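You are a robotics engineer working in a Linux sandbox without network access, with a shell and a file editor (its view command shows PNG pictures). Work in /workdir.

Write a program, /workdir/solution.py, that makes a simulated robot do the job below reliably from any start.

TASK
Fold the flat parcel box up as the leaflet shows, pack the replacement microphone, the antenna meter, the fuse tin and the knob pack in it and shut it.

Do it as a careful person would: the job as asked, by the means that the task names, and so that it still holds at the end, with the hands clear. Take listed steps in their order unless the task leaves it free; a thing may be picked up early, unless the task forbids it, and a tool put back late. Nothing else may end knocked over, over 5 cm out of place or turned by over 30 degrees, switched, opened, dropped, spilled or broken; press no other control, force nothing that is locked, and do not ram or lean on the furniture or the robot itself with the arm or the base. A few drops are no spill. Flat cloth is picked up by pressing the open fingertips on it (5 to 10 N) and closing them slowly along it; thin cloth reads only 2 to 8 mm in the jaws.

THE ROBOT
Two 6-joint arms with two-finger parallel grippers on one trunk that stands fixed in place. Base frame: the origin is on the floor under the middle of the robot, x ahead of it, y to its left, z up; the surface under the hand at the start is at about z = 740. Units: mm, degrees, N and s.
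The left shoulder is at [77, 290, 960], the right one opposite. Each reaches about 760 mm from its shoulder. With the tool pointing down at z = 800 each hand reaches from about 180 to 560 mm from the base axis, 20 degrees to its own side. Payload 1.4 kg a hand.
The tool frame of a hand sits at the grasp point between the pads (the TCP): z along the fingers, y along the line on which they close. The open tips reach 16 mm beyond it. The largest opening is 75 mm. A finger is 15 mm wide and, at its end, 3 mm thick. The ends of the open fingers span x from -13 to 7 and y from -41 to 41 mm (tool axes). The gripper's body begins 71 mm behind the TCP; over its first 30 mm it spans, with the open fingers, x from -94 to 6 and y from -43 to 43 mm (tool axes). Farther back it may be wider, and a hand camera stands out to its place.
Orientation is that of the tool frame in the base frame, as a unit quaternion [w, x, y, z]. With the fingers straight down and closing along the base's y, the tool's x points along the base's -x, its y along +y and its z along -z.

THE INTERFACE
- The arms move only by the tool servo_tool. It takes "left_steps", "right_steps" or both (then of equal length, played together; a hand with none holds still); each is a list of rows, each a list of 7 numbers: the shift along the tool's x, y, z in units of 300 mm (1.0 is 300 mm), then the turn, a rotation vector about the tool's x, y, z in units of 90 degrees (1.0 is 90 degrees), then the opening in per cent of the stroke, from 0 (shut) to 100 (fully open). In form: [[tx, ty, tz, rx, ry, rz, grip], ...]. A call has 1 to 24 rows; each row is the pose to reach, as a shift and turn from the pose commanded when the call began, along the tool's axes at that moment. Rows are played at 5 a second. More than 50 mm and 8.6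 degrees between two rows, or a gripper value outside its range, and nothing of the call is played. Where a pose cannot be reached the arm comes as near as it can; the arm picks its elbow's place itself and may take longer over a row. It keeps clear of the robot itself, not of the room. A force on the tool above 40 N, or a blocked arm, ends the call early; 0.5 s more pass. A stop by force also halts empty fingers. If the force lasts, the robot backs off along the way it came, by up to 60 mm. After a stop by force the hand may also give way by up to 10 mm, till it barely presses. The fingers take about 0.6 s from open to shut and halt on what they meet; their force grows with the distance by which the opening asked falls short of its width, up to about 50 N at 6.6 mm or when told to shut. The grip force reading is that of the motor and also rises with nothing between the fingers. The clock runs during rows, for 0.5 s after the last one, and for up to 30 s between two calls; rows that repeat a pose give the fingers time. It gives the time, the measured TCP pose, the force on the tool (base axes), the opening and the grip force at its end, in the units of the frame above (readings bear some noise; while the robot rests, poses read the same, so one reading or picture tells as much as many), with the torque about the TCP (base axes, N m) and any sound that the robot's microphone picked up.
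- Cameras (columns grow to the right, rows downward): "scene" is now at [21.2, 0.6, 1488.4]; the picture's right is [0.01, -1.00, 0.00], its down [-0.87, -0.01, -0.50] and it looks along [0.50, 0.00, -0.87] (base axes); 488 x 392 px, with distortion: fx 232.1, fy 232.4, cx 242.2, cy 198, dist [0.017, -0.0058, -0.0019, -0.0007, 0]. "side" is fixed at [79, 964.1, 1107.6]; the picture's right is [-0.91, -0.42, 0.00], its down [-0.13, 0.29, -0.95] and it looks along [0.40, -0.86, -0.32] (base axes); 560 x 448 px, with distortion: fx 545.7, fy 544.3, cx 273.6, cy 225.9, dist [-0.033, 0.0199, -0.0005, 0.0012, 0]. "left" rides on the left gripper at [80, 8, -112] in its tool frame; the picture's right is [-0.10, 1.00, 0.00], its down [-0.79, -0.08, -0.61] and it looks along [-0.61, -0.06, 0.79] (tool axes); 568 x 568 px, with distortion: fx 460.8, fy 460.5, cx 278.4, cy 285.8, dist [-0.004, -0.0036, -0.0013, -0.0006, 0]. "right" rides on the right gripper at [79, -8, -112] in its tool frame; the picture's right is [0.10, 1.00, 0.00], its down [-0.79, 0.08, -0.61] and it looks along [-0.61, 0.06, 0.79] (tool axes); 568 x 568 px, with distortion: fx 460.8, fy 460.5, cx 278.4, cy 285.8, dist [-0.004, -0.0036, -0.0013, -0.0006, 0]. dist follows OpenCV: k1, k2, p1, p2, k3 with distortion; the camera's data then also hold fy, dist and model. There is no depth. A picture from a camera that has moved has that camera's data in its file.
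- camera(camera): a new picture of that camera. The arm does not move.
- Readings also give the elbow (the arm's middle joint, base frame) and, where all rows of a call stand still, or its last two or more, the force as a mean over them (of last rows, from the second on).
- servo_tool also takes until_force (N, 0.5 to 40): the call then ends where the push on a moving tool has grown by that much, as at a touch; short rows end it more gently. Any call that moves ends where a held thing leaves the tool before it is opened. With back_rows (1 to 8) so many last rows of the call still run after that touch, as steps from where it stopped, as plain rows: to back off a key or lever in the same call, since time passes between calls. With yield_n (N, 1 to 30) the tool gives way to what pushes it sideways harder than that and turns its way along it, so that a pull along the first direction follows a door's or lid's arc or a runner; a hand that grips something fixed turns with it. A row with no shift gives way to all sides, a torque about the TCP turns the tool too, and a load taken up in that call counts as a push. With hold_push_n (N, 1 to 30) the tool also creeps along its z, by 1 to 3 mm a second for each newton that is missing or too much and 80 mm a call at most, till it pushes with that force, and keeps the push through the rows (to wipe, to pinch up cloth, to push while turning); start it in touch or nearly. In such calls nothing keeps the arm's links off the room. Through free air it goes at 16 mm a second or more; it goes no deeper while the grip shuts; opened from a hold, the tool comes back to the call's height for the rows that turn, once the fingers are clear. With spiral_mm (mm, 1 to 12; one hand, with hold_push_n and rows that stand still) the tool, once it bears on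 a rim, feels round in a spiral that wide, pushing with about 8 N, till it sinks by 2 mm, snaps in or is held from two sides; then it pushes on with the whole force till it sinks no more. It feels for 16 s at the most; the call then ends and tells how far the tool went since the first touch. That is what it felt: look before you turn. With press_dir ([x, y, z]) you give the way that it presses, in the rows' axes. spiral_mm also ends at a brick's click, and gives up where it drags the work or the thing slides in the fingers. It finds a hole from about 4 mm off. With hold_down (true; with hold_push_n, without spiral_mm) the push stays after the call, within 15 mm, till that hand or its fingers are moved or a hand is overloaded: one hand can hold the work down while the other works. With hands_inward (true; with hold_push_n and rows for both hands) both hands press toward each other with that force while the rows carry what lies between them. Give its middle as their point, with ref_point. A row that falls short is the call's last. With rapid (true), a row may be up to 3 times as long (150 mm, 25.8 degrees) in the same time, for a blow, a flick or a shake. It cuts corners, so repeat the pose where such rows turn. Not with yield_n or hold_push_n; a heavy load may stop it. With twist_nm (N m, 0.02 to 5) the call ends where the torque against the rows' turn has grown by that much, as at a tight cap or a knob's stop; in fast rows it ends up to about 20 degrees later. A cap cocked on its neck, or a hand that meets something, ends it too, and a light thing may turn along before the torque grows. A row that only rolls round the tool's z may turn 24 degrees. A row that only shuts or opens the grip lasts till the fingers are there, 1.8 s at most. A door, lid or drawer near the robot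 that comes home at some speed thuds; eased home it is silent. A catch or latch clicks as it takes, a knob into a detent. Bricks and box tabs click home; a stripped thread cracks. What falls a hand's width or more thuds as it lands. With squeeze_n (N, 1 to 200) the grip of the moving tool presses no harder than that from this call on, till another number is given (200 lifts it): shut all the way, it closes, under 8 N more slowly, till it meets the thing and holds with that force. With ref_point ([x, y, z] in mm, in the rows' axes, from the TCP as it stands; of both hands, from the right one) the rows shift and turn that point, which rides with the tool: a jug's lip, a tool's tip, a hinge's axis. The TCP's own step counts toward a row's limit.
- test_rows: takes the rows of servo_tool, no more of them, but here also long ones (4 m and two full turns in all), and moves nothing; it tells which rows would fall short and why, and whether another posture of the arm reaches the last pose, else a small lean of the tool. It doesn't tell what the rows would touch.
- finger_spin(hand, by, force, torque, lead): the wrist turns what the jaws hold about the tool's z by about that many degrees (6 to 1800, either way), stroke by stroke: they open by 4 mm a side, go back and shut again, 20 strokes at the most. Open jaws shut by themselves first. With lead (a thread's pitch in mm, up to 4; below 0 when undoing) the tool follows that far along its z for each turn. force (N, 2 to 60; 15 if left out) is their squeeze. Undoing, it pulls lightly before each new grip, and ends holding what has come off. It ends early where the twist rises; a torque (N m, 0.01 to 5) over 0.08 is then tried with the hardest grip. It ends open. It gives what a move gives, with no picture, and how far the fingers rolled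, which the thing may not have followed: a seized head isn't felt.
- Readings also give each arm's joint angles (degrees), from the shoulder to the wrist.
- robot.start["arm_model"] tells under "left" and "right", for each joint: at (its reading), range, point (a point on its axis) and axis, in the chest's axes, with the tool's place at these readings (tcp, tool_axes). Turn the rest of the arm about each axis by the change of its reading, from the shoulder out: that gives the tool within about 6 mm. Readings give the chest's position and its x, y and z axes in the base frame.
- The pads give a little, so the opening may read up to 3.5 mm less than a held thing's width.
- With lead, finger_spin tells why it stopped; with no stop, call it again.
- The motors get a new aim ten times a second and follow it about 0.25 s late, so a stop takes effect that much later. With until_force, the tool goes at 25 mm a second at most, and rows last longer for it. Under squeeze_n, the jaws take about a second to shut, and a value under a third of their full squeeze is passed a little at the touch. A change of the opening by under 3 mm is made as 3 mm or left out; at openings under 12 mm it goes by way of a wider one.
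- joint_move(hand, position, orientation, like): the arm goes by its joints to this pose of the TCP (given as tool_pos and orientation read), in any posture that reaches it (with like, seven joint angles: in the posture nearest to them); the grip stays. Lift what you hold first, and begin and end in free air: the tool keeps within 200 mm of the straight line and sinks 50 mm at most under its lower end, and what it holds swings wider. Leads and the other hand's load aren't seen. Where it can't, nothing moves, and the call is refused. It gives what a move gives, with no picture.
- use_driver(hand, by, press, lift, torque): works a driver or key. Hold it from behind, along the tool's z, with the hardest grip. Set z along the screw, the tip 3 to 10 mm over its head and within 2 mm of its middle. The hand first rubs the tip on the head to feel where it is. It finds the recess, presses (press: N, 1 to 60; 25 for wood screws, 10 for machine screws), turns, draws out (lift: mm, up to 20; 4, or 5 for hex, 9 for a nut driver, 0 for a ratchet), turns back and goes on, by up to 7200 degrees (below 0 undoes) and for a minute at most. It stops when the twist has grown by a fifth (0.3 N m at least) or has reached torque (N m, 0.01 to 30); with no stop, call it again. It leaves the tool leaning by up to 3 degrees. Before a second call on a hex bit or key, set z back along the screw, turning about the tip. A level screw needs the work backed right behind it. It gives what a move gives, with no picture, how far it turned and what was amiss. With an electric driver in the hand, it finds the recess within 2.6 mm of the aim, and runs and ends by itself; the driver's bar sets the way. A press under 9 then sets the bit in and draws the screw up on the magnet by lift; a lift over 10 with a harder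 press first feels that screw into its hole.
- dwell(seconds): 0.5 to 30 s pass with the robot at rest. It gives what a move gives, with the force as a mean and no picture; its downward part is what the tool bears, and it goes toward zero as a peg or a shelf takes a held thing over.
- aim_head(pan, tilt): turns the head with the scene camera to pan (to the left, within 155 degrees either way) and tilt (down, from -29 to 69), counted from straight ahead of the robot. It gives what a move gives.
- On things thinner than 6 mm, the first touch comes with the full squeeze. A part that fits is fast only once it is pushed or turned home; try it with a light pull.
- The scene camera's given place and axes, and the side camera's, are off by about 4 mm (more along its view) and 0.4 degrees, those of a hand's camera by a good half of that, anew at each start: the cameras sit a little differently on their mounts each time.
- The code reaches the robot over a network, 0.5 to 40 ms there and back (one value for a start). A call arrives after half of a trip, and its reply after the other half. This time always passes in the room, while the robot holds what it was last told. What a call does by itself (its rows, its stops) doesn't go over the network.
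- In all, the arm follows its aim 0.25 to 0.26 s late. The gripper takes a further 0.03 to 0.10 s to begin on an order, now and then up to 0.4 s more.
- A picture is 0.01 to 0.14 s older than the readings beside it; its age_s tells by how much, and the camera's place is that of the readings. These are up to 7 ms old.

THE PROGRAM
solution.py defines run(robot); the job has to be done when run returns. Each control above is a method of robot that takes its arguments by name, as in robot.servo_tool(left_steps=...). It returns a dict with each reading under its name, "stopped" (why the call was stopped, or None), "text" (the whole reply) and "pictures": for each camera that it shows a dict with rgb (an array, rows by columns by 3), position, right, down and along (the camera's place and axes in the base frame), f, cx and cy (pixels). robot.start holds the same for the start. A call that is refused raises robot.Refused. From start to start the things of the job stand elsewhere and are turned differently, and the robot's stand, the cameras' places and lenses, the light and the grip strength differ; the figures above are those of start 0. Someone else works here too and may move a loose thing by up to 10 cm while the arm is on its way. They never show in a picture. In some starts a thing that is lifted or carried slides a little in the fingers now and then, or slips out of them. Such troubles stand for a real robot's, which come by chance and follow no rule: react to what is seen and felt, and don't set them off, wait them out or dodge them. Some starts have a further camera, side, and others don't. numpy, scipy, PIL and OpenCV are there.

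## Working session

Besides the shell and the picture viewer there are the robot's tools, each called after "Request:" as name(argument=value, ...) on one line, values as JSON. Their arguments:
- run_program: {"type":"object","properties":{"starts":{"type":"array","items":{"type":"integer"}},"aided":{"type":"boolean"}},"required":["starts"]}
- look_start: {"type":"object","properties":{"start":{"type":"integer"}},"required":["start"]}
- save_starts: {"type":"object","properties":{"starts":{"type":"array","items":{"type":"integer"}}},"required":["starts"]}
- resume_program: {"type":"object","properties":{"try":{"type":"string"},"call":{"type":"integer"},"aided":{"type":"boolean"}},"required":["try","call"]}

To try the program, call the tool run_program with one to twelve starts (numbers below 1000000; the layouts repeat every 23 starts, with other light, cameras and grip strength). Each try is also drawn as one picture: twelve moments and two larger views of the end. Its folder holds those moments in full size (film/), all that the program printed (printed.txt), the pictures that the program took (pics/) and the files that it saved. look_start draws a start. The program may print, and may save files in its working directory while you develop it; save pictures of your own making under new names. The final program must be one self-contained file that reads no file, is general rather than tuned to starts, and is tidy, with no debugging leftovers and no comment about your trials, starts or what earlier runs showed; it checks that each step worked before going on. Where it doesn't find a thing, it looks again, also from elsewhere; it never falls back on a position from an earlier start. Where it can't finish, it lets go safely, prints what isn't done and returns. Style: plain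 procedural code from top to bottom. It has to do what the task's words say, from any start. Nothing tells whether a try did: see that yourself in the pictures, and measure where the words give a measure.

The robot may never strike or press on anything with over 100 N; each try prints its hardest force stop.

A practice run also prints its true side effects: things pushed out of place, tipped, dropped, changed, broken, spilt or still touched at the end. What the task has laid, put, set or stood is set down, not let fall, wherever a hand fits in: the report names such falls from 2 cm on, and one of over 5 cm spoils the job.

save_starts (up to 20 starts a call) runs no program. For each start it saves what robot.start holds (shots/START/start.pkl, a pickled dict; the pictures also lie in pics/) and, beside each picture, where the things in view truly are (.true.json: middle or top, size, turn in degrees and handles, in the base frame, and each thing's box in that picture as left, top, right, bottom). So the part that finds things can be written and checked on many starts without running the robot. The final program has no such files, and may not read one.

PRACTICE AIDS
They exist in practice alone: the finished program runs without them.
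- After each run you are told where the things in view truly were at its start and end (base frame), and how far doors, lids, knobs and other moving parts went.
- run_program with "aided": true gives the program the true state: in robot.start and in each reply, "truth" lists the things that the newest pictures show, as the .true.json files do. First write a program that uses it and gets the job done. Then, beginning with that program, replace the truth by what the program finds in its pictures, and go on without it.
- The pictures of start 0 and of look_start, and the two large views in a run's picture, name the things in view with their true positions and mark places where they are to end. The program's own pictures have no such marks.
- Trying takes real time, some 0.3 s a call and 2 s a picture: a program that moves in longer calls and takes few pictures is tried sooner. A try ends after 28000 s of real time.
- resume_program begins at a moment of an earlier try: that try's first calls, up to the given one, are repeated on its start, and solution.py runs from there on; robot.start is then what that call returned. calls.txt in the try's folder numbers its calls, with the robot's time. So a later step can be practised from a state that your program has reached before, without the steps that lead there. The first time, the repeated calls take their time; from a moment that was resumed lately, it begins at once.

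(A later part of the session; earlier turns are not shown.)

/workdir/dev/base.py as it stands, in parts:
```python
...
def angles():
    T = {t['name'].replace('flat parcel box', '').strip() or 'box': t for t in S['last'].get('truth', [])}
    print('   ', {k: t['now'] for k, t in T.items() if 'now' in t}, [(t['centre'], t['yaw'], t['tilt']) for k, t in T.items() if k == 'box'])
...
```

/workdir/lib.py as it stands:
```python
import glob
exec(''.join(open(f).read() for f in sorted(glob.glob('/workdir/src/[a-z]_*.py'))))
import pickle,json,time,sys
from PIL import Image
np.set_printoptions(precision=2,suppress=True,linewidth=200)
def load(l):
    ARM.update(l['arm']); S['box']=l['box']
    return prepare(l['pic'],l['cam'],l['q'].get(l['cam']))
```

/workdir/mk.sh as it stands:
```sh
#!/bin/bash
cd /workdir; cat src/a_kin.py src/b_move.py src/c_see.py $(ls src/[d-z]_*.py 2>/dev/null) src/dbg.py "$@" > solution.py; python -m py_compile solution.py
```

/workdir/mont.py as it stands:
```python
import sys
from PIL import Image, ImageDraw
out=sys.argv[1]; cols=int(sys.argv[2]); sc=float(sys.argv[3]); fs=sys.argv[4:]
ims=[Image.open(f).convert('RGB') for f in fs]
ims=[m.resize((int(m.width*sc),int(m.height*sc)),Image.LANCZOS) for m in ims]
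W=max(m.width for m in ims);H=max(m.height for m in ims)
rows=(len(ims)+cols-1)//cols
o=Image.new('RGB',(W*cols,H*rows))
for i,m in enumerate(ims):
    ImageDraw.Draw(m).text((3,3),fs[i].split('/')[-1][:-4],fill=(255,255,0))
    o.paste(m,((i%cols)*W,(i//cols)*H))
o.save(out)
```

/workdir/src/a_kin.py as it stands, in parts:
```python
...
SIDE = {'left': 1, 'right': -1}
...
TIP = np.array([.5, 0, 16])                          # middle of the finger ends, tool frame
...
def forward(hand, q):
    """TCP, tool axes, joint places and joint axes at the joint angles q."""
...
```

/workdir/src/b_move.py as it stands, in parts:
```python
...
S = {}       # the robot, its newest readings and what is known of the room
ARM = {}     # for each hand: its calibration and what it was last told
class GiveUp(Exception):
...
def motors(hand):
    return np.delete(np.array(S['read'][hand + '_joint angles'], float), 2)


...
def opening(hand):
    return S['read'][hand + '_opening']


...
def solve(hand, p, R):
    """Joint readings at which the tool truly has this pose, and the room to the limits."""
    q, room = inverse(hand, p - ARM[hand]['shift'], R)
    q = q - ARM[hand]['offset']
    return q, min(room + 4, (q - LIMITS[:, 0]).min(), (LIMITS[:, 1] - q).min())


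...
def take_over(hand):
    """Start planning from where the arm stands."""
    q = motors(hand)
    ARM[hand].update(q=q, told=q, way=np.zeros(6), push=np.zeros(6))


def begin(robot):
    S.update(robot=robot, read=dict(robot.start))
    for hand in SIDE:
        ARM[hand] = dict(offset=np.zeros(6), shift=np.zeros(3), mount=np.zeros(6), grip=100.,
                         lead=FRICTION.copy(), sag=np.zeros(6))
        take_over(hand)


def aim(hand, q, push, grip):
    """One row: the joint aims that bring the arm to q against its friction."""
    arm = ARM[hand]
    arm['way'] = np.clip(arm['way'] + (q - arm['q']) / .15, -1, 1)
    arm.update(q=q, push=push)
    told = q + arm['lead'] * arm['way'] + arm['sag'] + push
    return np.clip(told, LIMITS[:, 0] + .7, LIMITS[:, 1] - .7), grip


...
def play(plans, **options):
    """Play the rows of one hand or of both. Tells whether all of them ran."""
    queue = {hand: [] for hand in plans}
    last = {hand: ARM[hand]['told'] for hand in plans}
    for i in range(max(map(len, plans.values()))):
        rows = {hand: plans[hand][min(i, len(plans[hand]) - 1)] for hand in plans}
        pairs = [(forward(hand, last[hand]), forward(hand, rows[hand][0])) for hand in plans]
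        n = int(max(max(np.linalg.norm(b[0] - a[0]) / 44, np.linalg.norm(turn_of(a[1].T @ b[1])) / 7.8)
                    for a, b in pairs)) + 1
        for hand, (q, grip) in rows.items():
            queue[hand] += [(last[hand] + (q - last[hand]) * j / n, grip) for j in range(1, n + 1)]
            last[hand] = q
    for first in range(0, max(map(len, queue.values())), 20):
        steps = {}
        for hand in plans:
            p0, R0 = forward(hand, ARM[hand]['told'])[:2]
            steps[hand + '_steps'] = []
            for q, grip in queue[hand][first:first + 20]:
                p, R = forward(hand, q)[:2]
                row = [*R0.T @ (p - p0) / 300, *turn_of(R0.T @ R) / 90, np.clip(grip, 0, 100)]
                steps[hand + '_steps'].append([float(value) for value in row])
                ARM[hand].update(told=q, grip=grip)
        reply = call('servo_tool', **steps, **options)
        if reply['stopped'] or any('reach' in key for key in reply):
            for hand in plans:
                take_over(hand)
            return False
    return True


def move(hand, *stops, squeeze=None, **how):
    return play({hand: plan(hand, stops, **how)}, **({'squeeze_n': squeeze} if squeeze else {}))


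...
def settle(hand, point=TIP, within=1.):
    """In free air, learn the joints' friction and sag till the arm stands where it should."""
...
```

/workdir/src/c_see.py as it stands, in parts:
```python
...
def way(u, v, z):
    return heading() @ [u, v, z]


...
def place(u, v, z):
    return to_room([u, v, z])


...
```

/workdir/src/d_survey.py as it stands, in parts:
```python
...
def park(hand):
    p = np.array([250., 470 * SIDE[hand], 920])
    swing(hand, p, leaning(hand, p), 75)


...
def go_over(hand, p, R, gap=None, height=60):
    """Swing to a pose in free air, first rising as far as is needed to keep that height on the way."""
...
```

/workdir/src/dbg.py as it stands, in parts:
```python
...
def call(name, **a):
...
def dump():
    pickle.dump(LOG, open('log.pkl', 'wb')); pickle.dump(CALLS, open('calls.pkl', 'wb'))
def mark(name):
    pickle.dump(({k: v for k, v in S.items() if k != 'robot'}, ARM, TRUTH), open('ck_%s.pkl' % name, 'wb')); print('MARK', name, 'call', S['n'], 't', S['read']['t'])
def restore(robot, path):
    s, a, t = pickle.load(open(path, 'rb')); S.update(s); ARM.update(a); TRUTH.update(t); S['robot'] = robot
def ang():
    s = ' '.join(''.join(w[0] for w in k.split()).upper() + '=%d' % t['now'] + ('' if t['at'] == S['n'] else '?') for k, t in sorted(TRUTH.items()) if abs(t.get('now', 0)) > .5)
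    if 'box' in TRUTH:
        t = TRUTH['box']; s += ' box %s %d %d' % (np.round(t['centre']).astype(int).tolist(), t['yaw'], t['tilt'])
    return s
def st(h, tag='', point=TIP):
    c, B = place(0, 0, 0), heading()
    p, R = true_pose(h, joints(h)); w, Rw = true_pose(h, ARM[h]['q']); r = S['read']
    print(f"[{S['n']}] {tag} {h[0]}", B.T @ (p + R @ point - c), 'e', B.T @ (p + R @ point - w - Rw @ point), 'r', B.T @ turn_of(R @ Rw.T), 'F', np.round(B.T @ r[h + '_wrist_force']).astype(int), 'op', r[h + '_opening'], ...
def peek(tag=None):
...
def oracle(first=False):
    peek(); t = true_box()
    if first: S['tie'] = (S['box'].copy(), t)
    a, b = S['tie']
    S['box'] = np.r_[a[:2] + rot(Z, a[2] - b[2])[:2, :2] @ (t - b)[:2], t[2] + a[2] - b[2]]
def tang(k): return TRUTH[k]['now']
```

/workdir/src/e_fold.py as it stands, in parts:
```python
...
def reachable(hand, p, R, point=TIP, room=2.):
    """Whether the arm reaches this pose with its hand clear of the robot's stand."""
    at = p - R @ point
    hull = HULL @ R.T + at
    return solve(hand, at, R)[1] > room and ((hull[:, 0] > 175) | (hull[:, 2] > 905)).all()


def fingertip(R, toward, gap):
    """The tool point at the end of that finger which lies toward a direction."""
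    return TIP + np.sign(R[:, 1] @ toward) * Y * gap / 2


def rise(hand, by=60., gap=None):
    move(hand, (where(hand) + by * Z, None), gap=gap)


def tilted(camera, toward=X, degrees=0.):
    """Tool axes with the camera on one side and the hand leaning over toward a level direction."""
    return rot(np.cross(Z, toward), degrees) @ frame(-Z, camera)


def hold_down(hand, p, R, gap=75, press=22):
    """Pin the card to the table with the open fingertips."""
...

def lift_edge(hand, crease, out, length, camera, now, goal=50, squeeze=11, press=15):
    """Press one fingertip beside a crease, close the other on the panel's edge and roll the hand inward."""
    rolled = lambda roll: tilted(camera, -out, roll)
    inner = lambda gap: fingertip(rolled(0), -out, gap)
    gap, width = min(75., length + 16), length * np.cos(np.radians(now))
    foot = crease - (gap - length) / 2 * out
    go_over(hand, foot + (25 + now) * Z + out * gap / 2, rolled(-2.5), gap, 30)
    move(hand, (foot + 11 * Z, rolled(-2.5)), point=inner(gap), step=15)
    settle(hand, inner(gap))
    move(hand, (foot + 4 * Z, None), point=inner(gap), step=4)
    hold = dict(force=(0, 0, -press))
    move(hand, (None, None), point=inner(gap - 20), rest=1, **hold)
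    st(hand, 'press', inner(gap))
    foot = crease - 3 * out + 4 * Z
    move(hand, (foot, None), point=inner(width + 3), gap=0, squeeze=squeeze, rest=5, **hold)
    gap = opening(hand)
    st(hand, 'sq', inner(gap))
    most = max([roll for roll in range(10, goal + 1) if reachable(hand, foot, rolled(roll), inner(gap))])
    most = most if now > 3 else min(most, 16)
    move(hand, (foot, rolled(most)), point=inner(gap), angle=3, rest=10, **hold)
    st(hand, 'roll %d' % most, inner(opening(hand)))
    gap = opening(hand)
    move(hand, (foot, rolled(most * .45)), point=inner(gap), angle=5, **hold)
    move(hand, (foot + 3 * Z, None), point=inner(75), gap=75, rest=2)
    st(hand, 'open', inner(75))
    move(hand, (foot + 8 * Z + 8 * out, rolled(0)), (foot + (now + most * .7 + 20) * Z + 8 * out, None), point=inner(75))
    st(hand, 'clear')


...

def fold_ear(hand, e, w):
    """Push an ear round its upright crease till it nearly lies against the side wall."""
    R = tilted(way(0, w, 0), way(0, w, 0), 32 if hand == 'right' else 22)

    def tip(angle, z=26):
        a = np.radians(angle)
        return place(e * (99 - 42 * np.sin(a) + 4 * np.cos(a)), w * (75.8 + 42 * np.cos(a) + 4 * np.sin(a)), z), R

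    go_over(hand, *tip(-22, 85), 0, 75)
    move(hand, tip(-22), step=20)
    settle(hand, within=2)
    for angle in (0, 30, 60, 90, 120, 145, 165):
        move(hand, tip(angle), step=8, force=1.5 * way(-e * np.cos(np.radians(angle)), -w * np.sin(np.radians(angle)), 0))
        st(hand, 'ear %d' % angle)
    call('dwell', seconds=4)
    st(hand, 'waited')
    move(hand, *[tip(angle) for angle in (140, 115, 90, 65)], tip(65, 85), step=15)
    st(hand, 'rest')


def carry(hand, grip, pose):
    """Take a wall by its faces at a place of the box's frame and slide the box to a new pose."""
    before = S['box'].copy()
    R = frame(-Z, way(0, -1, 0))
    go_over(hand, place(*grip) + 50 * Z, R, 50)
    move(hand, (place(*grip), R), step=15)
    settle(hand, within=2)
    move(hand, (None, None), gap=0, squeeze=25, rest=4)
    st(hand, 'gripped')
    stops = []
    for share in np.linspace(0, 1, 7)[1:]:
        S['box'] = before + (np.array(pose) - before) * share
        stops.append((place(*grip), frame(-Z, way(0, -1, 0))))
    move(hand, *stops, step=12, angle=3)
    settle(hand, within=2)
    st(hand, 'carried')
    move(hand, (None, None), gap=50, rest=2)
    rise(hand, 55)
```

```bash
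cd /workdir && head -56 runs/020_start7/printed.txt | cut -c1-190;  python mont.py v/a.png 3 0.9 runs/020_start7/pics/*side.png
```

```text
[246] hold r [ -24.9 -119.5   -1.6] e [-14.9  -7.5  -4.6] r [-1.5  3.5  0.1] F [ 0 -2 31] op 74.5 0.0 LS=84 WT=0 box [397, 190, 742] -1 0
  NOTE 247 None [('the right forearm leant on something, up to 4 N', '')]
[255] press l [87.2 22.4 -1.4] e [-2.3  2.4 -5.4] r [0.7 0.4 0.2] F [ 1  0 17] op 74.9 0.0 LS=84 WT=0 box [397, 190, 741] -1 0
[256] sq l [89.7 22.3 -0.6] e [-2.1  2.3 -4.7] r [0.6 0.5 0.1] F [ 2 -1 14] op 67.5 7.5 LS=84 WT=0 box [398, 190, 741] -1 0
[257] roll 16 l [96.7 23.3  0.7] e [-1.6  3.3 -4.7] r [0.1 0.2 0.7] F [ 4  0 13] op 57.4 8.4 LS=84 RS=19 WT=0 box [397, 190, 741] 0 0
[259] open l [87.8 21.7  2.3] e [-5.7  1.7 -4.7] r [0.1 1.3 0.8] F [-4  0  1] op 74.5 0.0 LS=84 RS=5 WT=0 box [397, 190, 742] 0 0
[260] clear l [132.1  20.5  24.5] e [ -6.9   0.5 -11.1] r [0.2 1.8 0. ] F [ 0  0 -2] op 74.5 0.0 LS=84 RS=5 WT=0 box [397, 190, 742] 0 0
[270] press l [88.5 20.1 -0.8] e [-1.   0.1 -4.8] r [ 0.1  0.1 -0.3] F [-1  1 15] op 74.5 0.1 LS=84 RS=5 WT=0 box [397, 190, 741] 0 0
[271] sq l [89.1 20.1 -0.7] e [-2.3  0.1 -4.8] r [-0.   0.3 -0.4] F [ 4  0 12] op 67.9 10.8 LS=84 RS=5 WT=0 box [397, 190, 741] 0 0
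  NOTE 272 stopped in row 20 (left hand): the arm was blocked (hand on the other arm); the commanded pose is now the measured one []
[272] roll 50 l [128.2  20.6  32.1] e [-0. -0.  0.] r [0. 0. 0.] F [ 4 -1  1] op 32.5 0.2 LS=84 RS=15 WT=1 box [397, 190, 742] 0 0
[274] open l [90.  23.5  2.6] e [-3.5  3.5 -4.4] r [ 1.2  0.9 -0.6] F [-3  1  1] op 74.9 0.0 LS=84 RS=10 WT=1 box [397, 190, 741] 0 0
[275] clear l [129.   19.   51.2] e [-10.   -1.  -13.5] r [ 1.1  2.6 -1.5] F [-1 -1 -1] op 74.9 0.0 LS=84 RS=10 WT=1 box [397, 190, 742] 0 0
[285] press l [83.4 15.9 -0.8] e [-6.1 -4.1 -4.8] r [ 0.6  0.5 -2.1] F [-1  2 21] op 74.5 0.2 LS=84 RS=10 WT=1 box [397, 190, 741] 0 0
[286] sq l [92.2 14.9 -0.3] e [-1.3 -5.1 -4.3] r [ 0.6 -0.7 -2.2] F [ 2 -1 12] op 63.0 6.7 LS=84 RS=12 WT=1 box [397, 191, 741] 0 0
  NOTE 287 stopped in row 20 (left hand): the arm was blocked (hand on the other arm); the commanded pose is now the measured one []
[287] roll 50 l [126.7  22.3  38.3] e [0. 0. 0.] r [0. 0. 0.] F [ 3  0 -1] op 28.0 0.1 LS=84 RS=19 WT=1 box [396, 191, 742] 0 0
  NOTE 288 stopped in row 10 (left hand): the force on the tool passed its limit at 40 N (the readings are from after the stop) (hand on the other arm); the commanded pose is now the measure
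[289] open l [89.  20.6  3.9] e [-4.5  0.6 -3.1] r [-0.1  0.3  1.1] F [-2  1  0] op 74.9 0.0 LS=84 RS=15 WT=1 box [395, 191, 741] 0 0
[290] clear l [141.4  26.1  74.9] e [2.4 6.1 5.4] r [-0.8 -1.   1.6] F [-1 -1  0] op 74.9 0.1 LS=84 RS=15 WT=1 box [395, 191, 741] 0 0
[300] press l [84.7 23.7 -0.8] e [-4.8  3.7 -4.8] r [-0.2  0.7 -0.1] F [-3  0 21] op 74.5 0.1 LS=84 RS=15 WT=1 box [395, 191, 741] 0 0
[301] sq l [87.1 24.6 -0.9] e [-3.4  4.6 -5. ] r [-0.3  0.2 -0.1] F [ 3 -1 11] op 67.9 8.4 LS=84 RS=15 WT=1 box [396, 191, 741] 0 0
[303] roll 50 l [86.1 21.5  0.6] e [-10.9   1.5  -7.6] r [-9.1  5.6  7.8] F [ 5  6 28] op 57.0 13.5 LS=84 RS=62 WT=1 box [393, 192, 741] 1 0
[305] open l [93.  22.7  2.2] e [-0.5  2.7 -4.8] r [-1.1  0.6  2. ] F [-3 -1  0] op 74.9 0.1 LS=84 RS=28 WT=1 box [393, 192, 741] 1 0
[306] clear l [145.8  20.6  82.1] e [6.8 0.6 7.7] r [-0.3 -1.9  0.2] F [1 0 0] op 74.9 0.1 LS=84 RS=27 WT=1 box [394, 192, 741] 1 0
lean 0
[315] fold 32 l [117.6  18.6  21.8] e [-19.4  -1.4  -1.8] r [ 0.3  4.4 -0.2] F [ 6  0 -1] op 0.0 14.5 LS=84 RS=17 WT=1 box [394, 192, 741] 1 0
[316] fold 49 l [110.6  19.2  33.9] e [-18.1  -0.8  -0.6] r [ 0.2  4.3 -0.1] F [ 5  0 -2] op 0.0 14.1 LS=84 RS=17 WT=1 box [394, 192, 741] 1 0
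[317] fold 66 l [97.2 19.2 42.7] e [-20.3  -0.8   0.2] r [ 0.3  4.9 -0.1] F [ 5  0 -1] op 0.0 14.9 LS=84 RS=17 WT=1 box [394, 192, 741] 1 0
[318] fold 83 l [79.  19.9 45.1] e [-25.5  -0.1  -1.8] r [ 0.4  5.4 -0.2] F [5 0 0] op 0.0 13.9 LS=84 RS=17 WT=1 box [394, 192, 741] 1 0
[319] fold 100 l [64.5 19.4 43.8] e [-26.3  -0.6  -3.4] r [0.4 5.9 0.2] F [ 4  0 -1] op 0.0 14.0 LS=84 RS=17 WT=1 box [394, 192, 741] 1 0
[320] fold 117 l [52.8 19.6 38.4] e [-24.8  -0.4  -5.1] r [ 0.5  5.7 -0.2] F [ 4  0 -2] op 0.0 14.6 LS=84 RS=17 WT=1 box [394, 192, 741] 1 0
[321] fold 135 l [44.  20.6 29.6] e [-22.1   0.6  -6.5] r [0.3 5.2 0.4] F [ 4  1 -1] op 0.0 14.0 LS=84 RS=17 WT=1 box [394, 192, 741] 1 0
[322] firm l [31.  19.6 26.4] e [-35.1  -0.4  -9.8] r [0.7 7.3 0.1] F [3 0 0] op 0.0 14.3 LS=84 RS=17 WT=1 box [394, 192, 741] 1 0
[323] waited l [30.2 19.1 26.1] e [-35.9  -0.9 -10.1] r [0.7 7.4 0. ] F [ 2 -1 -1] op 0.0 14.3 LS=84 RS=17 WT=1 box [394, 192, 741] 1 0
[325] rest l [127.2  20.2  87.9] e [ 7.7 -1.6  5.7] r [-0.5 -1.6  0.1] F [ 0 -1 -1] op 0.0 14.3 LS=84 RS=17 WT=1 box [394, 192, 741] 1 0
MARK sides call 326 t 563.2
[335] hold l [-10.   41.2   8.3] e [-0.   1.2  5.3] r [ 0.7  0.  -0.2] F [-2  3 32] op 38.8 0.0 LS=84 RS=17 WT=1 box [394, 192, 741] 1 0
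[344] ear 0 r [-51.6 -56.3 148.1] e [ 51.4  61.5 122.1] r [ 20.8 -14.6   4.3] F [-3 -2  0] op 0.0 35.1 LS=84 RS=17 WT=1 box [394, 192, 741] 1 0
[345] ear 30 r [-31.7 -48.4 158. ] e [ 49.8  65.7 132. ] r [ 21.7 -15.3   4.6] F [-3 -2 -1] op 0.0 35.5 LS=84 RS=17 WT=1 box [394, 192, 741] 1 0
[346] ear 60 r [-20.9 -32.  168.5] e [ 43.8  68.2 142.5] r [ 22.7 -14.9   5.4] F [-3 -2  0] op 0.0 35.7 LS=84 RS=18 WT=1 box [394, 192, 741] 1 0
[347] ear 90 r [-28.6  -9.6 173.2] e [ 28.4  70.2 147.2] r [ 21.9 -14.1   5.5] F [-2 -4 -1] op 0.0 35.7 LS=84 RS=18 WT=1 box [394, 192, 741] 1 0
[348] ear 120 r [-40.8   8.1 175.2] e [ 19.9  66.4 149.2] r [ 21.3 -13.    6.1] F [-3 -4  0] op 0.0 35.3 LS=84 RS=18 WT=1 box [394, 192, 741] 1 0
[349] ear 145 r [-57.7  18.4 171.6] e [ 13.9  62.1 145.6] r [ 20.3 -12.3   6.3] F [-3 -5 -1] op 0.0 36.1 LS=84 RS=18 WT=1 box [394, 192, 741] 1 0
[350] ear 165 r [-75.7  17.5 158.8] e [  8.6  53.8 132.8] r [ 19.  -10.9   6.4] F [ 3  3 -1] op 0.0 35.6 LS=84 RS=18 WT=1 box [394, 192, 741] 1 0
[351] waited r [-74.6  18.3 165.5] e [  9.6  54.6 139.5] r [ 19.7 -11.4   6.1] F [3 3 0] op 0.0 34.8 LS=84 RS=18 WT=1 box [394, 192, 741] 1 0
[352] rest r [-35.4 -61.7 235.4] e [ 27.3  35.5 150.4] r [ 23.2 -14.7   5.1] F [-1  0 -1] op 0.0 35.9 LS=84 RS=18 WT=1 box [394, 192, 741] 1 0
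  NOTE 354 None [('right hand out of reach, approached as far as the arm can', 'row 11 (row 11: the arm is stretched; short by 8.0 mm and 0.0 degrees)')]
[361] ear 0 r [  76.9 -118.1   11.1] e [-26.1  -0.3 -14.9] r [-2.8  3.5  1. ] F [ 6  3 -2] op 0.0 36.1 LS=84 RS=18 WT=1 box [394, 191, 741] 1 0
[362] ear 30 r [  58.  -111.1   15.5] e [-23.4   3.1 -10.5] r [-1.8  3.   1.2] F [ 5  4 -2] op 0.0 35.8 LS=84 RS=18 WT=1 box [394, 191, 741] 1 0
[363] ear 60 r [ 44.7 -91.5  18.9] e [-19.9   8.8  -7.1] r [-0.1  2.   1.3] F [ 6  4 -2] op 0.0 35.3 LS=84 RS=18 WT=1 box [394, 191, 741] 1 0
[364] ear 90 r [ 39.4 -67.2  22.9] e [-17.6  12.6  -3.1] r [0.7 0.8 1.8] F [-5 -4  0] op 0.0 36.1 LS=84 RS=18 WT=1 box [394, 191, 741] 1 0
[365] ear 120 r [ 53.7 -45.9  26.3] e [-6.9 12.4  0.3] r [ 1.5 -0.9  1.1] F [-5 -5  0] op 0.0 35.5 LS=84 RS=18 WT=1 box [394, 191, 741] 1 0
[366] ear 145 r [ 67.4 -34.8  26.1] e [-4.3  8.9  0.1] r [ 1.1 -1.7  0.4] F [-6 -6  1] op 0.0 36.4 LS=84 RS=18 WT=1 box [394, 191, 741] 1 0
Traceback (most recent call last):
```

View /workdir/v/a.png

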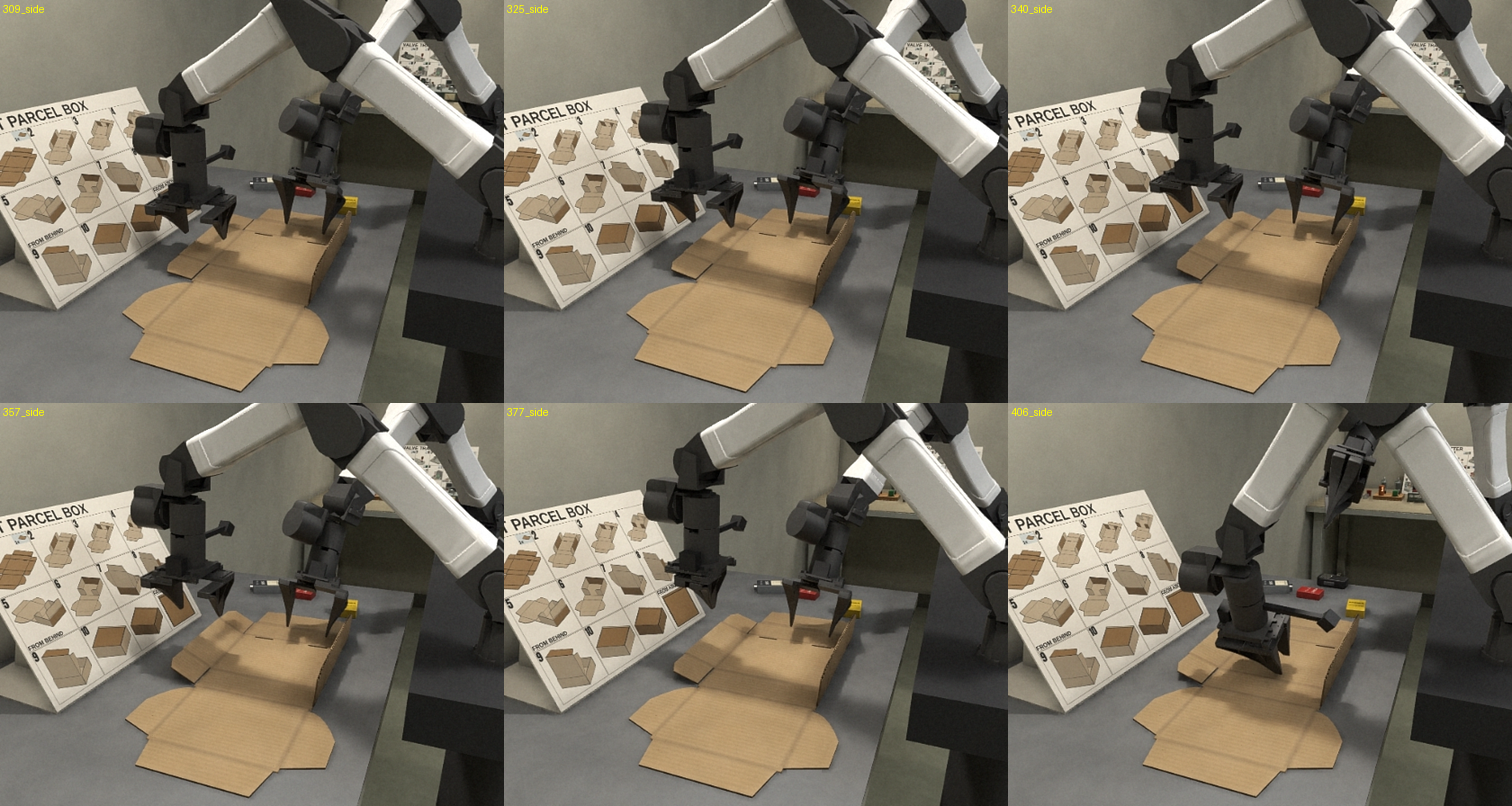

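```bash
cd /workdir && ls runs/020_start7 runs/020_start7/film; python mont.py v/a.png 2 1.4 runs/020_start7/pics/406_side.png runs/020_start7/pics/357_side.png; sed -n 326,346p runs/020_start7/calls.txt
```

```text
runs/020_start7:
calls.txt
ck_sides.pkl
film
film.png
pics
printed.txt
solution.py

runs/020_start7/film:
00_309s.png
01_327s.png
02_361s.png
03_396s.png
04_419s.png
05_442s.png
06_493s.png
07_520s.png
08_547s.png
09_576s.png
10_608s.png
11_625s.png
326 563.2 s camera
327 565.1 s servo_tool
328 569.6 s servo_tool
329 571.7 s servo_tool
330 575.1 s servo_tool
331 576.2 s servo_tool
332 576.9 s servo_tool
333 577.8 s servo_tool
334 578.9 s servo_tool
335 580.1 s servo_tool
336 584.6 s servo_tool
337 587.1 s servo_tool
338 588.3 s servo_tool
339 589.0 s servo_tool
340 589.9 s servo_tool
341 590.8 s servo_tool
342 591.7 s servo_tool
343 592.6 s servo_tool
344 593.8 s servo_tool
345 594.9 s servo_tool
346 596.1 s servo_tool
```

View /workdir/v/a.png

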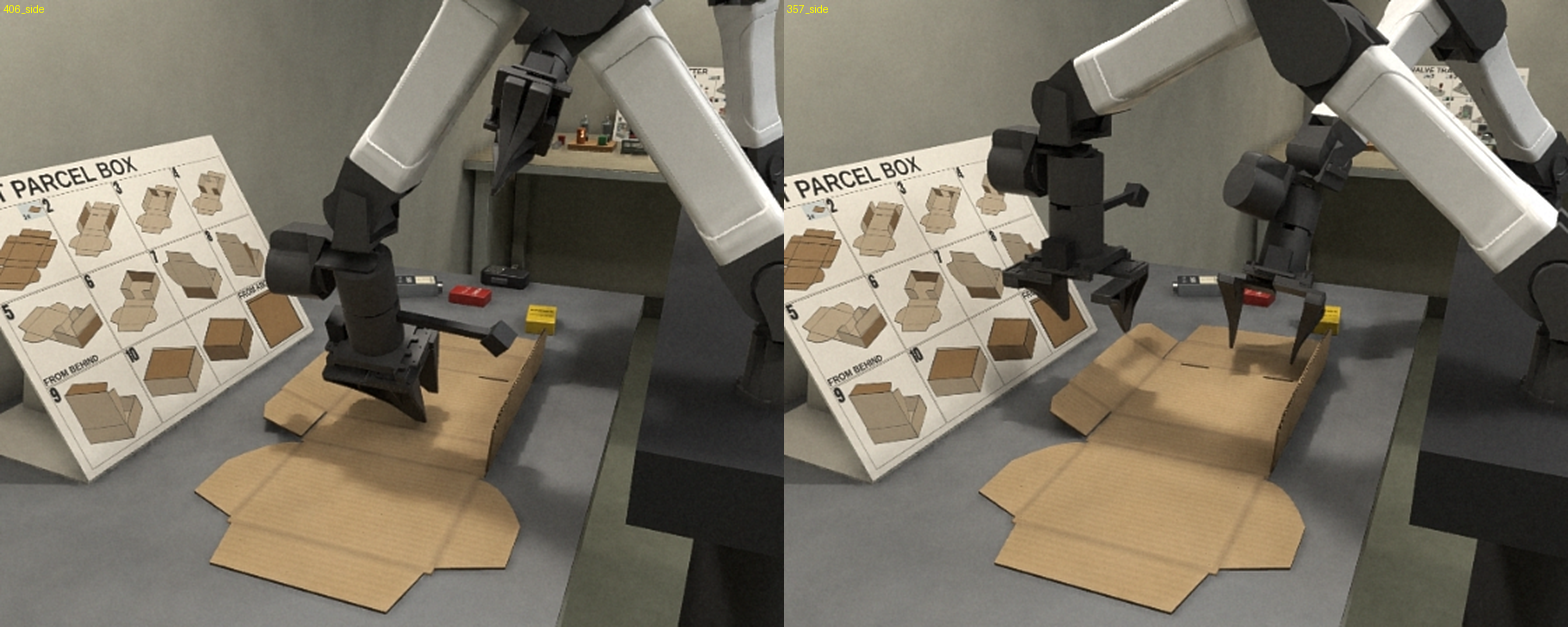

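View /workdir/runs/020_start7/film.png

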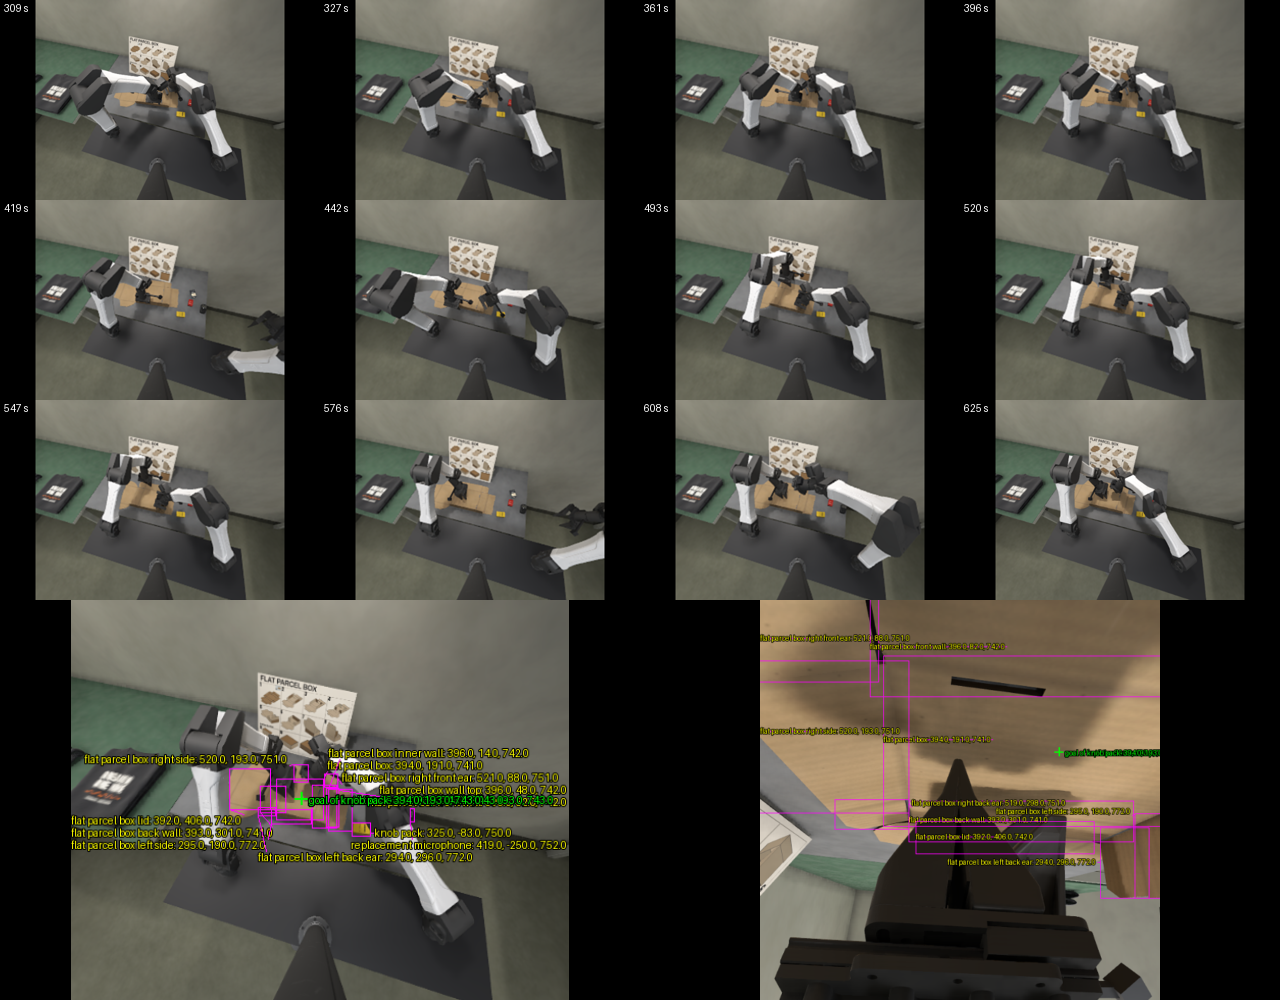

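```bash
cd /workdir && python - <<'E'
s=open('src/a_kin.py').read()
s+='''

def balls(hand, q):
    """The arm as a set of balls: their middles and radii."""
    p, R, places, axes = forward(hand, q)
    tool = lambda *point: p + R @ point
    rods = [(places[1], places[2], 45, 6), (places[2], places[2], 60, 1), (places[2], places[3], 40, 7),
            (places[3], places[4], 38, 3), (places[4], places[4] + axes[4] * SIDE[hand] * 62, 36, 3),
            (tool(-44, 0, -90), tool(-44, 0, -170), 32, 4), (tool(0, 0, -125), tool(82, 0, -118), 22, 4)]
    rods += [(tool(x, -46, -68), tool(x, 46, -68), 20, 5) for x in (-10, -44, -78)]
    rods += [(tool(0, y, 8), tool(-20, y, -35), 16, 3) for y in (-30, 0, 30)]
    return (np.vstack([np.linspace(a, b, n) for a, b, radius, n in rods]),
            np.concatenate([[radius] * n for a, b, radius, n in rods]))


def arm_gap(angles):
    """The room between the two arms at these joint angles."""
    (a, r), (b, s) = (balls(hand, angles[hand]) for hand in SIDE)
    return (np.linalg.norm(a[:, None] - b, axis=2) - r[:, None] - s).min()
'''
open('src/a_kin.py','w').write(s)
s=open('src/b_move.py').read()
s=s.replace("LIMITS[:, 1] - .7), grip\n","LIMITS[:, 1] - .7), grip, q\n")
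s=s.replace('''        rows = {hand: plans[hand][min(i, len(plans[hand]) - 1)] for hand in plans}
''','''        rows = {hand: plans[hand][min(i, len(plans[hand]) - 1)] for hand in plans}
        room = arm_gap({hand: (rows[hand][2] if hand in rows else ARM[hand]['q']) + ARM[hand]['offset'] for hand in SIDE})
        S['room'] = min(S.get('room', 999), room)
        if room < 0:
            for hand in plans:
                ARM[hand]['q'] = motors(hand)
            raise GiveUp('the arms would touch')
''')
s=s.replace("for hand, (q, grip) in rows.items():","for hand, (q, grip, _) in rows.items():")
s=s.replace('''            for hand in plans:
                take_over(hand)
            return False''','''            for hand in SIDE if reply['stopped'] else plans:
                take_over(hand)
            return False''')
open('src/b_move.py','w').write(s)
s=open('src/dbg.py').read()
s=s.replace("r[h + '_gripper_force'], ang())","r[h + '_gripper_force'], ang(), 'ROOM %d' % S['room'] if S.get('room', 99) < 40 else ''); S['room'] = 99")
open('src/dbg.py','w').write(s)

s=open('src/e_fold.py').read()
a=s.index('def lift_edge'); b=s.index('def fold_ear')
s=s[:a]+'''def lift_edge(hand, crease, out, length, camera, now, goal=54, squeeze=11, press=15):
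    """Press one fingertip beside a crease, close the other on the panel's edge and roll the hand inward."""
    rolled = lambda roll: tilted(camera, -out, roll)
    inner = lambda gap: fingertip(rolled(0), -out, gap)
    gap, width = min(75., length + 16), length * np.cos(np.radians(now))
    foot = crease - (gap - width) / 2 * out
    go_over(hand, foot + (25 + now) * Z + out * gap / 2, rolled(-2.5), gap, 30)
    move(hand, (foot + 11 * Z, rolled(-2.5)), point=inner(gap), step=15)
    settle(hand, inner(gap))
    move(hand, (foot + 4 * Z, None), point=inner(gap), step=4)
    hold = dict(force=(0, 0, -press))
    move(hand, (None, None), point=inner(gap - 20), rest=1, **hold)
    st(hand, 'press', inner(gap))
    foot = crease - 3 * out + 4 * Z
    move(hand, (foot, None), point=inner(width + 3), gap=0, squeeze=squeeze, rest=5, **hold)
    gap = opening(hand)
    st(hand, 'sq', inner(gap))
    most = max([roll for roll in range(10, goal + 1) if reachable(hand, foot, rolled(roll), inner(gap))])
    most = most if now > 3 else min(most, 18)
    move(hand, (foot, rolled(most)), point=inner(gap), angle=3, rest=12, **hold)
    st(hand, 'roll %d' % most, inner(opening(hand)))
    gap = opening(hand)
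    move(hand, (foot, rolled(max(0, .62 * most - .38 * now - 7))), point=inner(gap), angle=5, **hold)
    st(hand, 'back', inner(gap))
    move(hand, (foot + 3 * Z, None), point=inner(75), gap=75, rest=2)
    st(hand, 'open', inner(75))
    move(hand, (foot + 8 * Z - 3 * out, rolled(0)), (foot + (now + most * .7 + 20) * Z - 3 * out, None), point=inner(75))
    st(hand, 'clear')


def side_pose(e, v, angle, up=22.):
    """The tool's pose with its fingers along a side wall that stands at this angle."""
    a = np.radians(angle)
    return place(e * (96.5 + up * np.cos(a)), v, 1.5 + up * np.sin(a)), tilted(way(0, -1, 0), way(e, 0, 0), 90 - angle)


def stand_side(hand, e, v, now, lean, pose=None):
    """Take a side wall by its faces, slide the blank to a new pose by it, and fold it well past upright."""
    out = way(e, 0, 0)
    p, R = side_pose(e, v, 90 - lean)
    aside = 43 * np.sin(np.radians(90 - lean - now)) / np.cos(np.radians(lean)) * out
    go_over(hand, p + aside - 45 * R[:, 2], R, 50, 40)
    move(hand, (p + aside, R), step=12)
    settle(hand, within=2)
    st(hand, 'around')
    move(hand, (None, None), gap=0, squeeze=25, rest=4)
    st(hand, 'gripped')
    S['box'] = S['box'] + [*aside[:2], 0]
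    move(hand, side_pose(e, v, 90), angle=4)
    st(hand, 'upright')
    if pose is not None:
        before, stops = S['box'].copy(), []
        for share in np.linspace(0, 1, 7)[1:]:
            S['box'] = before + (np.array(pose) - before) * share
            stops.append(side_pose(e, v, 90))
        move(hand, *stops, step=12, angle=3)
        st(hand, 'carried')
    most = max(angle for angle in range(90, 142) if reachable(hand, *side_pose(e, v, angle), room=0))
    move(hand, *[side_pose(e, v, angle) for angle in np.linspace(90, most, 6)[1:]], angle=4, rest=1)
    st(hand, 'over %d' % most)
    call('dwell', seconds=6)
    st(hand, 'waited')
    move(hand, *[side_pose(e, v, angle) for angle in np.linspace(most, .62 * most - 5, 6)[1:]], angle=5)
    settle(hand, within=2)
    st(hand, 'back')
    move(hand, (None, None), gap=40, rest=1)
    move(hand, side_pose(e, v, .62 * most - 5, 85))
    st(hand, 'rest')


def raise_side(e, pose=None):
    hand, v = 'left', 20
    for _ in range(5):
        now = tang('left side' if e < 0 else 'right side')
        lean = max(a for a in range(-10, 26) if a == -10 or all(
            reachable(hand, p + 20 * way(e, 0, 0), R) for p, R in (side_pose(e, v, 90 - a), side_pose(e, v, 90 - a, 67))))
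        print('now', now, 'lean', lean)
        if now > 20 and now + lean > 42:
            break
        lift_edge(hand, place(96.5 * e, v, 0), way(e, 0, 0), 61, way(0, -1, 0), now)
        oracle()
    stand_side(hand, e, v, now, min(lean, 90 - now), pose)
    oracle()


'''+s[b:s.index('def carry')]
open('src/e_fold.py','w').write(s)
E
cat > dev/x8.py <<'E'
def run(robot):
    begin(robot); restore(robot, '/workdir/runs/016_start7/ck_drag.pkl')
    try:
        raise_side(-1, (385, 180, 0)); mark('near')
        raise_side(1, (385, 180, 0)); mark('sides')
        hold_down('left', place(-10, 40, 0), tilted(way(-1, 0, 0), way(0, 1, 0), 25), 0); st('left', 'hold')
        for e in (-1, 1): fold_ear('right', e, -1); oracle()
        rise('left', 80); park('left')
        hold_down('right', place(0, -112, 0), tilted(way(0, -1, 0), way(0, -1, 0), 30)); st('right', 'hold')
        for e in (-1, 1): fold_ear('left', e, 1); oracle()
        mark('ears')
    finally: dump()
E
./mk.sh dev/x8.py; cat > t8.py <<'E'
exec(open('lib.py').read())
S['box']=np.array([385,180,0.])
for h in SIDE: ARM[h]=dict(offset=np.zeros(6),shift=np.zeros(3))
def q(h,p,R): return solve(h,p-R@TIP,R)
L=q('left',place(-10,40,0),tilted(way(-1,0,0),way(0,1,0),25)); print(L)
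Rr=q('right',place(0,-112,0),tilted(way(0,-1,0),way(0,-1,0),30)); print(Rr)
for hand,w,o in (('right',-1,L),('left',1,Rr)):
  for lean in (22,32,38):
    R = tilted(way(0, w, 0), way(0, w, 0), lean)
    for e in (-1,1):
        out=[]
        for angle,z in ((-22,85),(-22,26),(45,26),(90,26),(165,26),(65,85)):
            a=np.radians(angle); p=place(e * (99 - 42 * np.sin(a) + 4 * np.cos(a)), w * (75.8 + 42 * np.cos(a) + 4 * np.sin(a)), z)
            qq,room=q(hand,p,R); out.append((round(room),round(arm_gap({hand:qq,('left' if hand=='right' else 'right'):o[0]}))))
        print(hand,lean,e,out)
# the collision seen in run 020
S['box']=np.array([396,188,0.])
Rr=q('right',place(-25,-119,0),tilted(way(0,-1,0),way(-.3,-1,0),30))[0]
for roll in (0,20,30,40,50):
    R=tilted(way(0,-1,0),way(-1,0,0),roll); p=place(99.5,20,4)+R[:,1]*np.sign(R[0,1])*30
    print(roll,arm_gap({'left':q('left',p,R)[0],'right':Rr}))
E
python t8.py
```

```text
(array([  0.47,  39.39, 111.47,  28.91,  65.  ,   0.52]), np.float64(59.08814168820675))
(array([ 44.14,  48.86,  89.97,  19.27,  68.97, -41.75]), np.float64(66.97227780360726))
right 22 -1 [(57, 121), (68, 94), (63, 71), (58, 42), (55, 21), (50, 93)]
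right 22 1 [(-21, 109), (-11, 77), (23, 68), (16, 42), (-33, 21), (13, 92)]
right 32 -1 [(62, 137), (58, 111), (68, 90), (69, 62), (72, 35), (65, 103)]
right 32 1 [(7, 116), (16, 92), (52, 88), (47, 61), (-1, 25), (43, 99)]
right 38 -1 [(56, 139), (52, 122), (62, 102), (65, 71), (68, 42), (64, 104)]
right 38 1 [(23, 117), (32, 104), (58, 99), (60, 73), (17, 35), (54, 100)]
left 22 -1 [(22, 139), (22, 122), (24, 115), (31, 87), (34, 44), (27, 123)]
left 22 1 [(25, 139), (25, 122), (26, 115), (30, 87), (36, 44), (27, 123)]
left 32 -1 [(11, 159), (11, 141), (16, 134), (23, 107), (33, 64), (19, 143)]
left 32 1 [(20, 159), (20, 141), (20, 134), (25, 107), (32, 64), (22, 143)]
left 38 -1 [(5, 170), (5, 153), (10, 146), (18, 119), (30, 76), (13, 153)]
left 38 1 [(17, 170), (17, 153), (16, 146), (21, 119), (29, 76), (18, 153)]
0 87.40989806194793
20 43.44559576283015
30 21.767266076416718
40 2.3318366371249297
50 -9.412751518183576
```

```bash
cd /workdir && sed -i "s/32 if hand == 'right' else 22/38 if hand == 'right' else 25/" src/e_fold.py && ./mk.sh dev/x8.py
```

```text
(no output)
```

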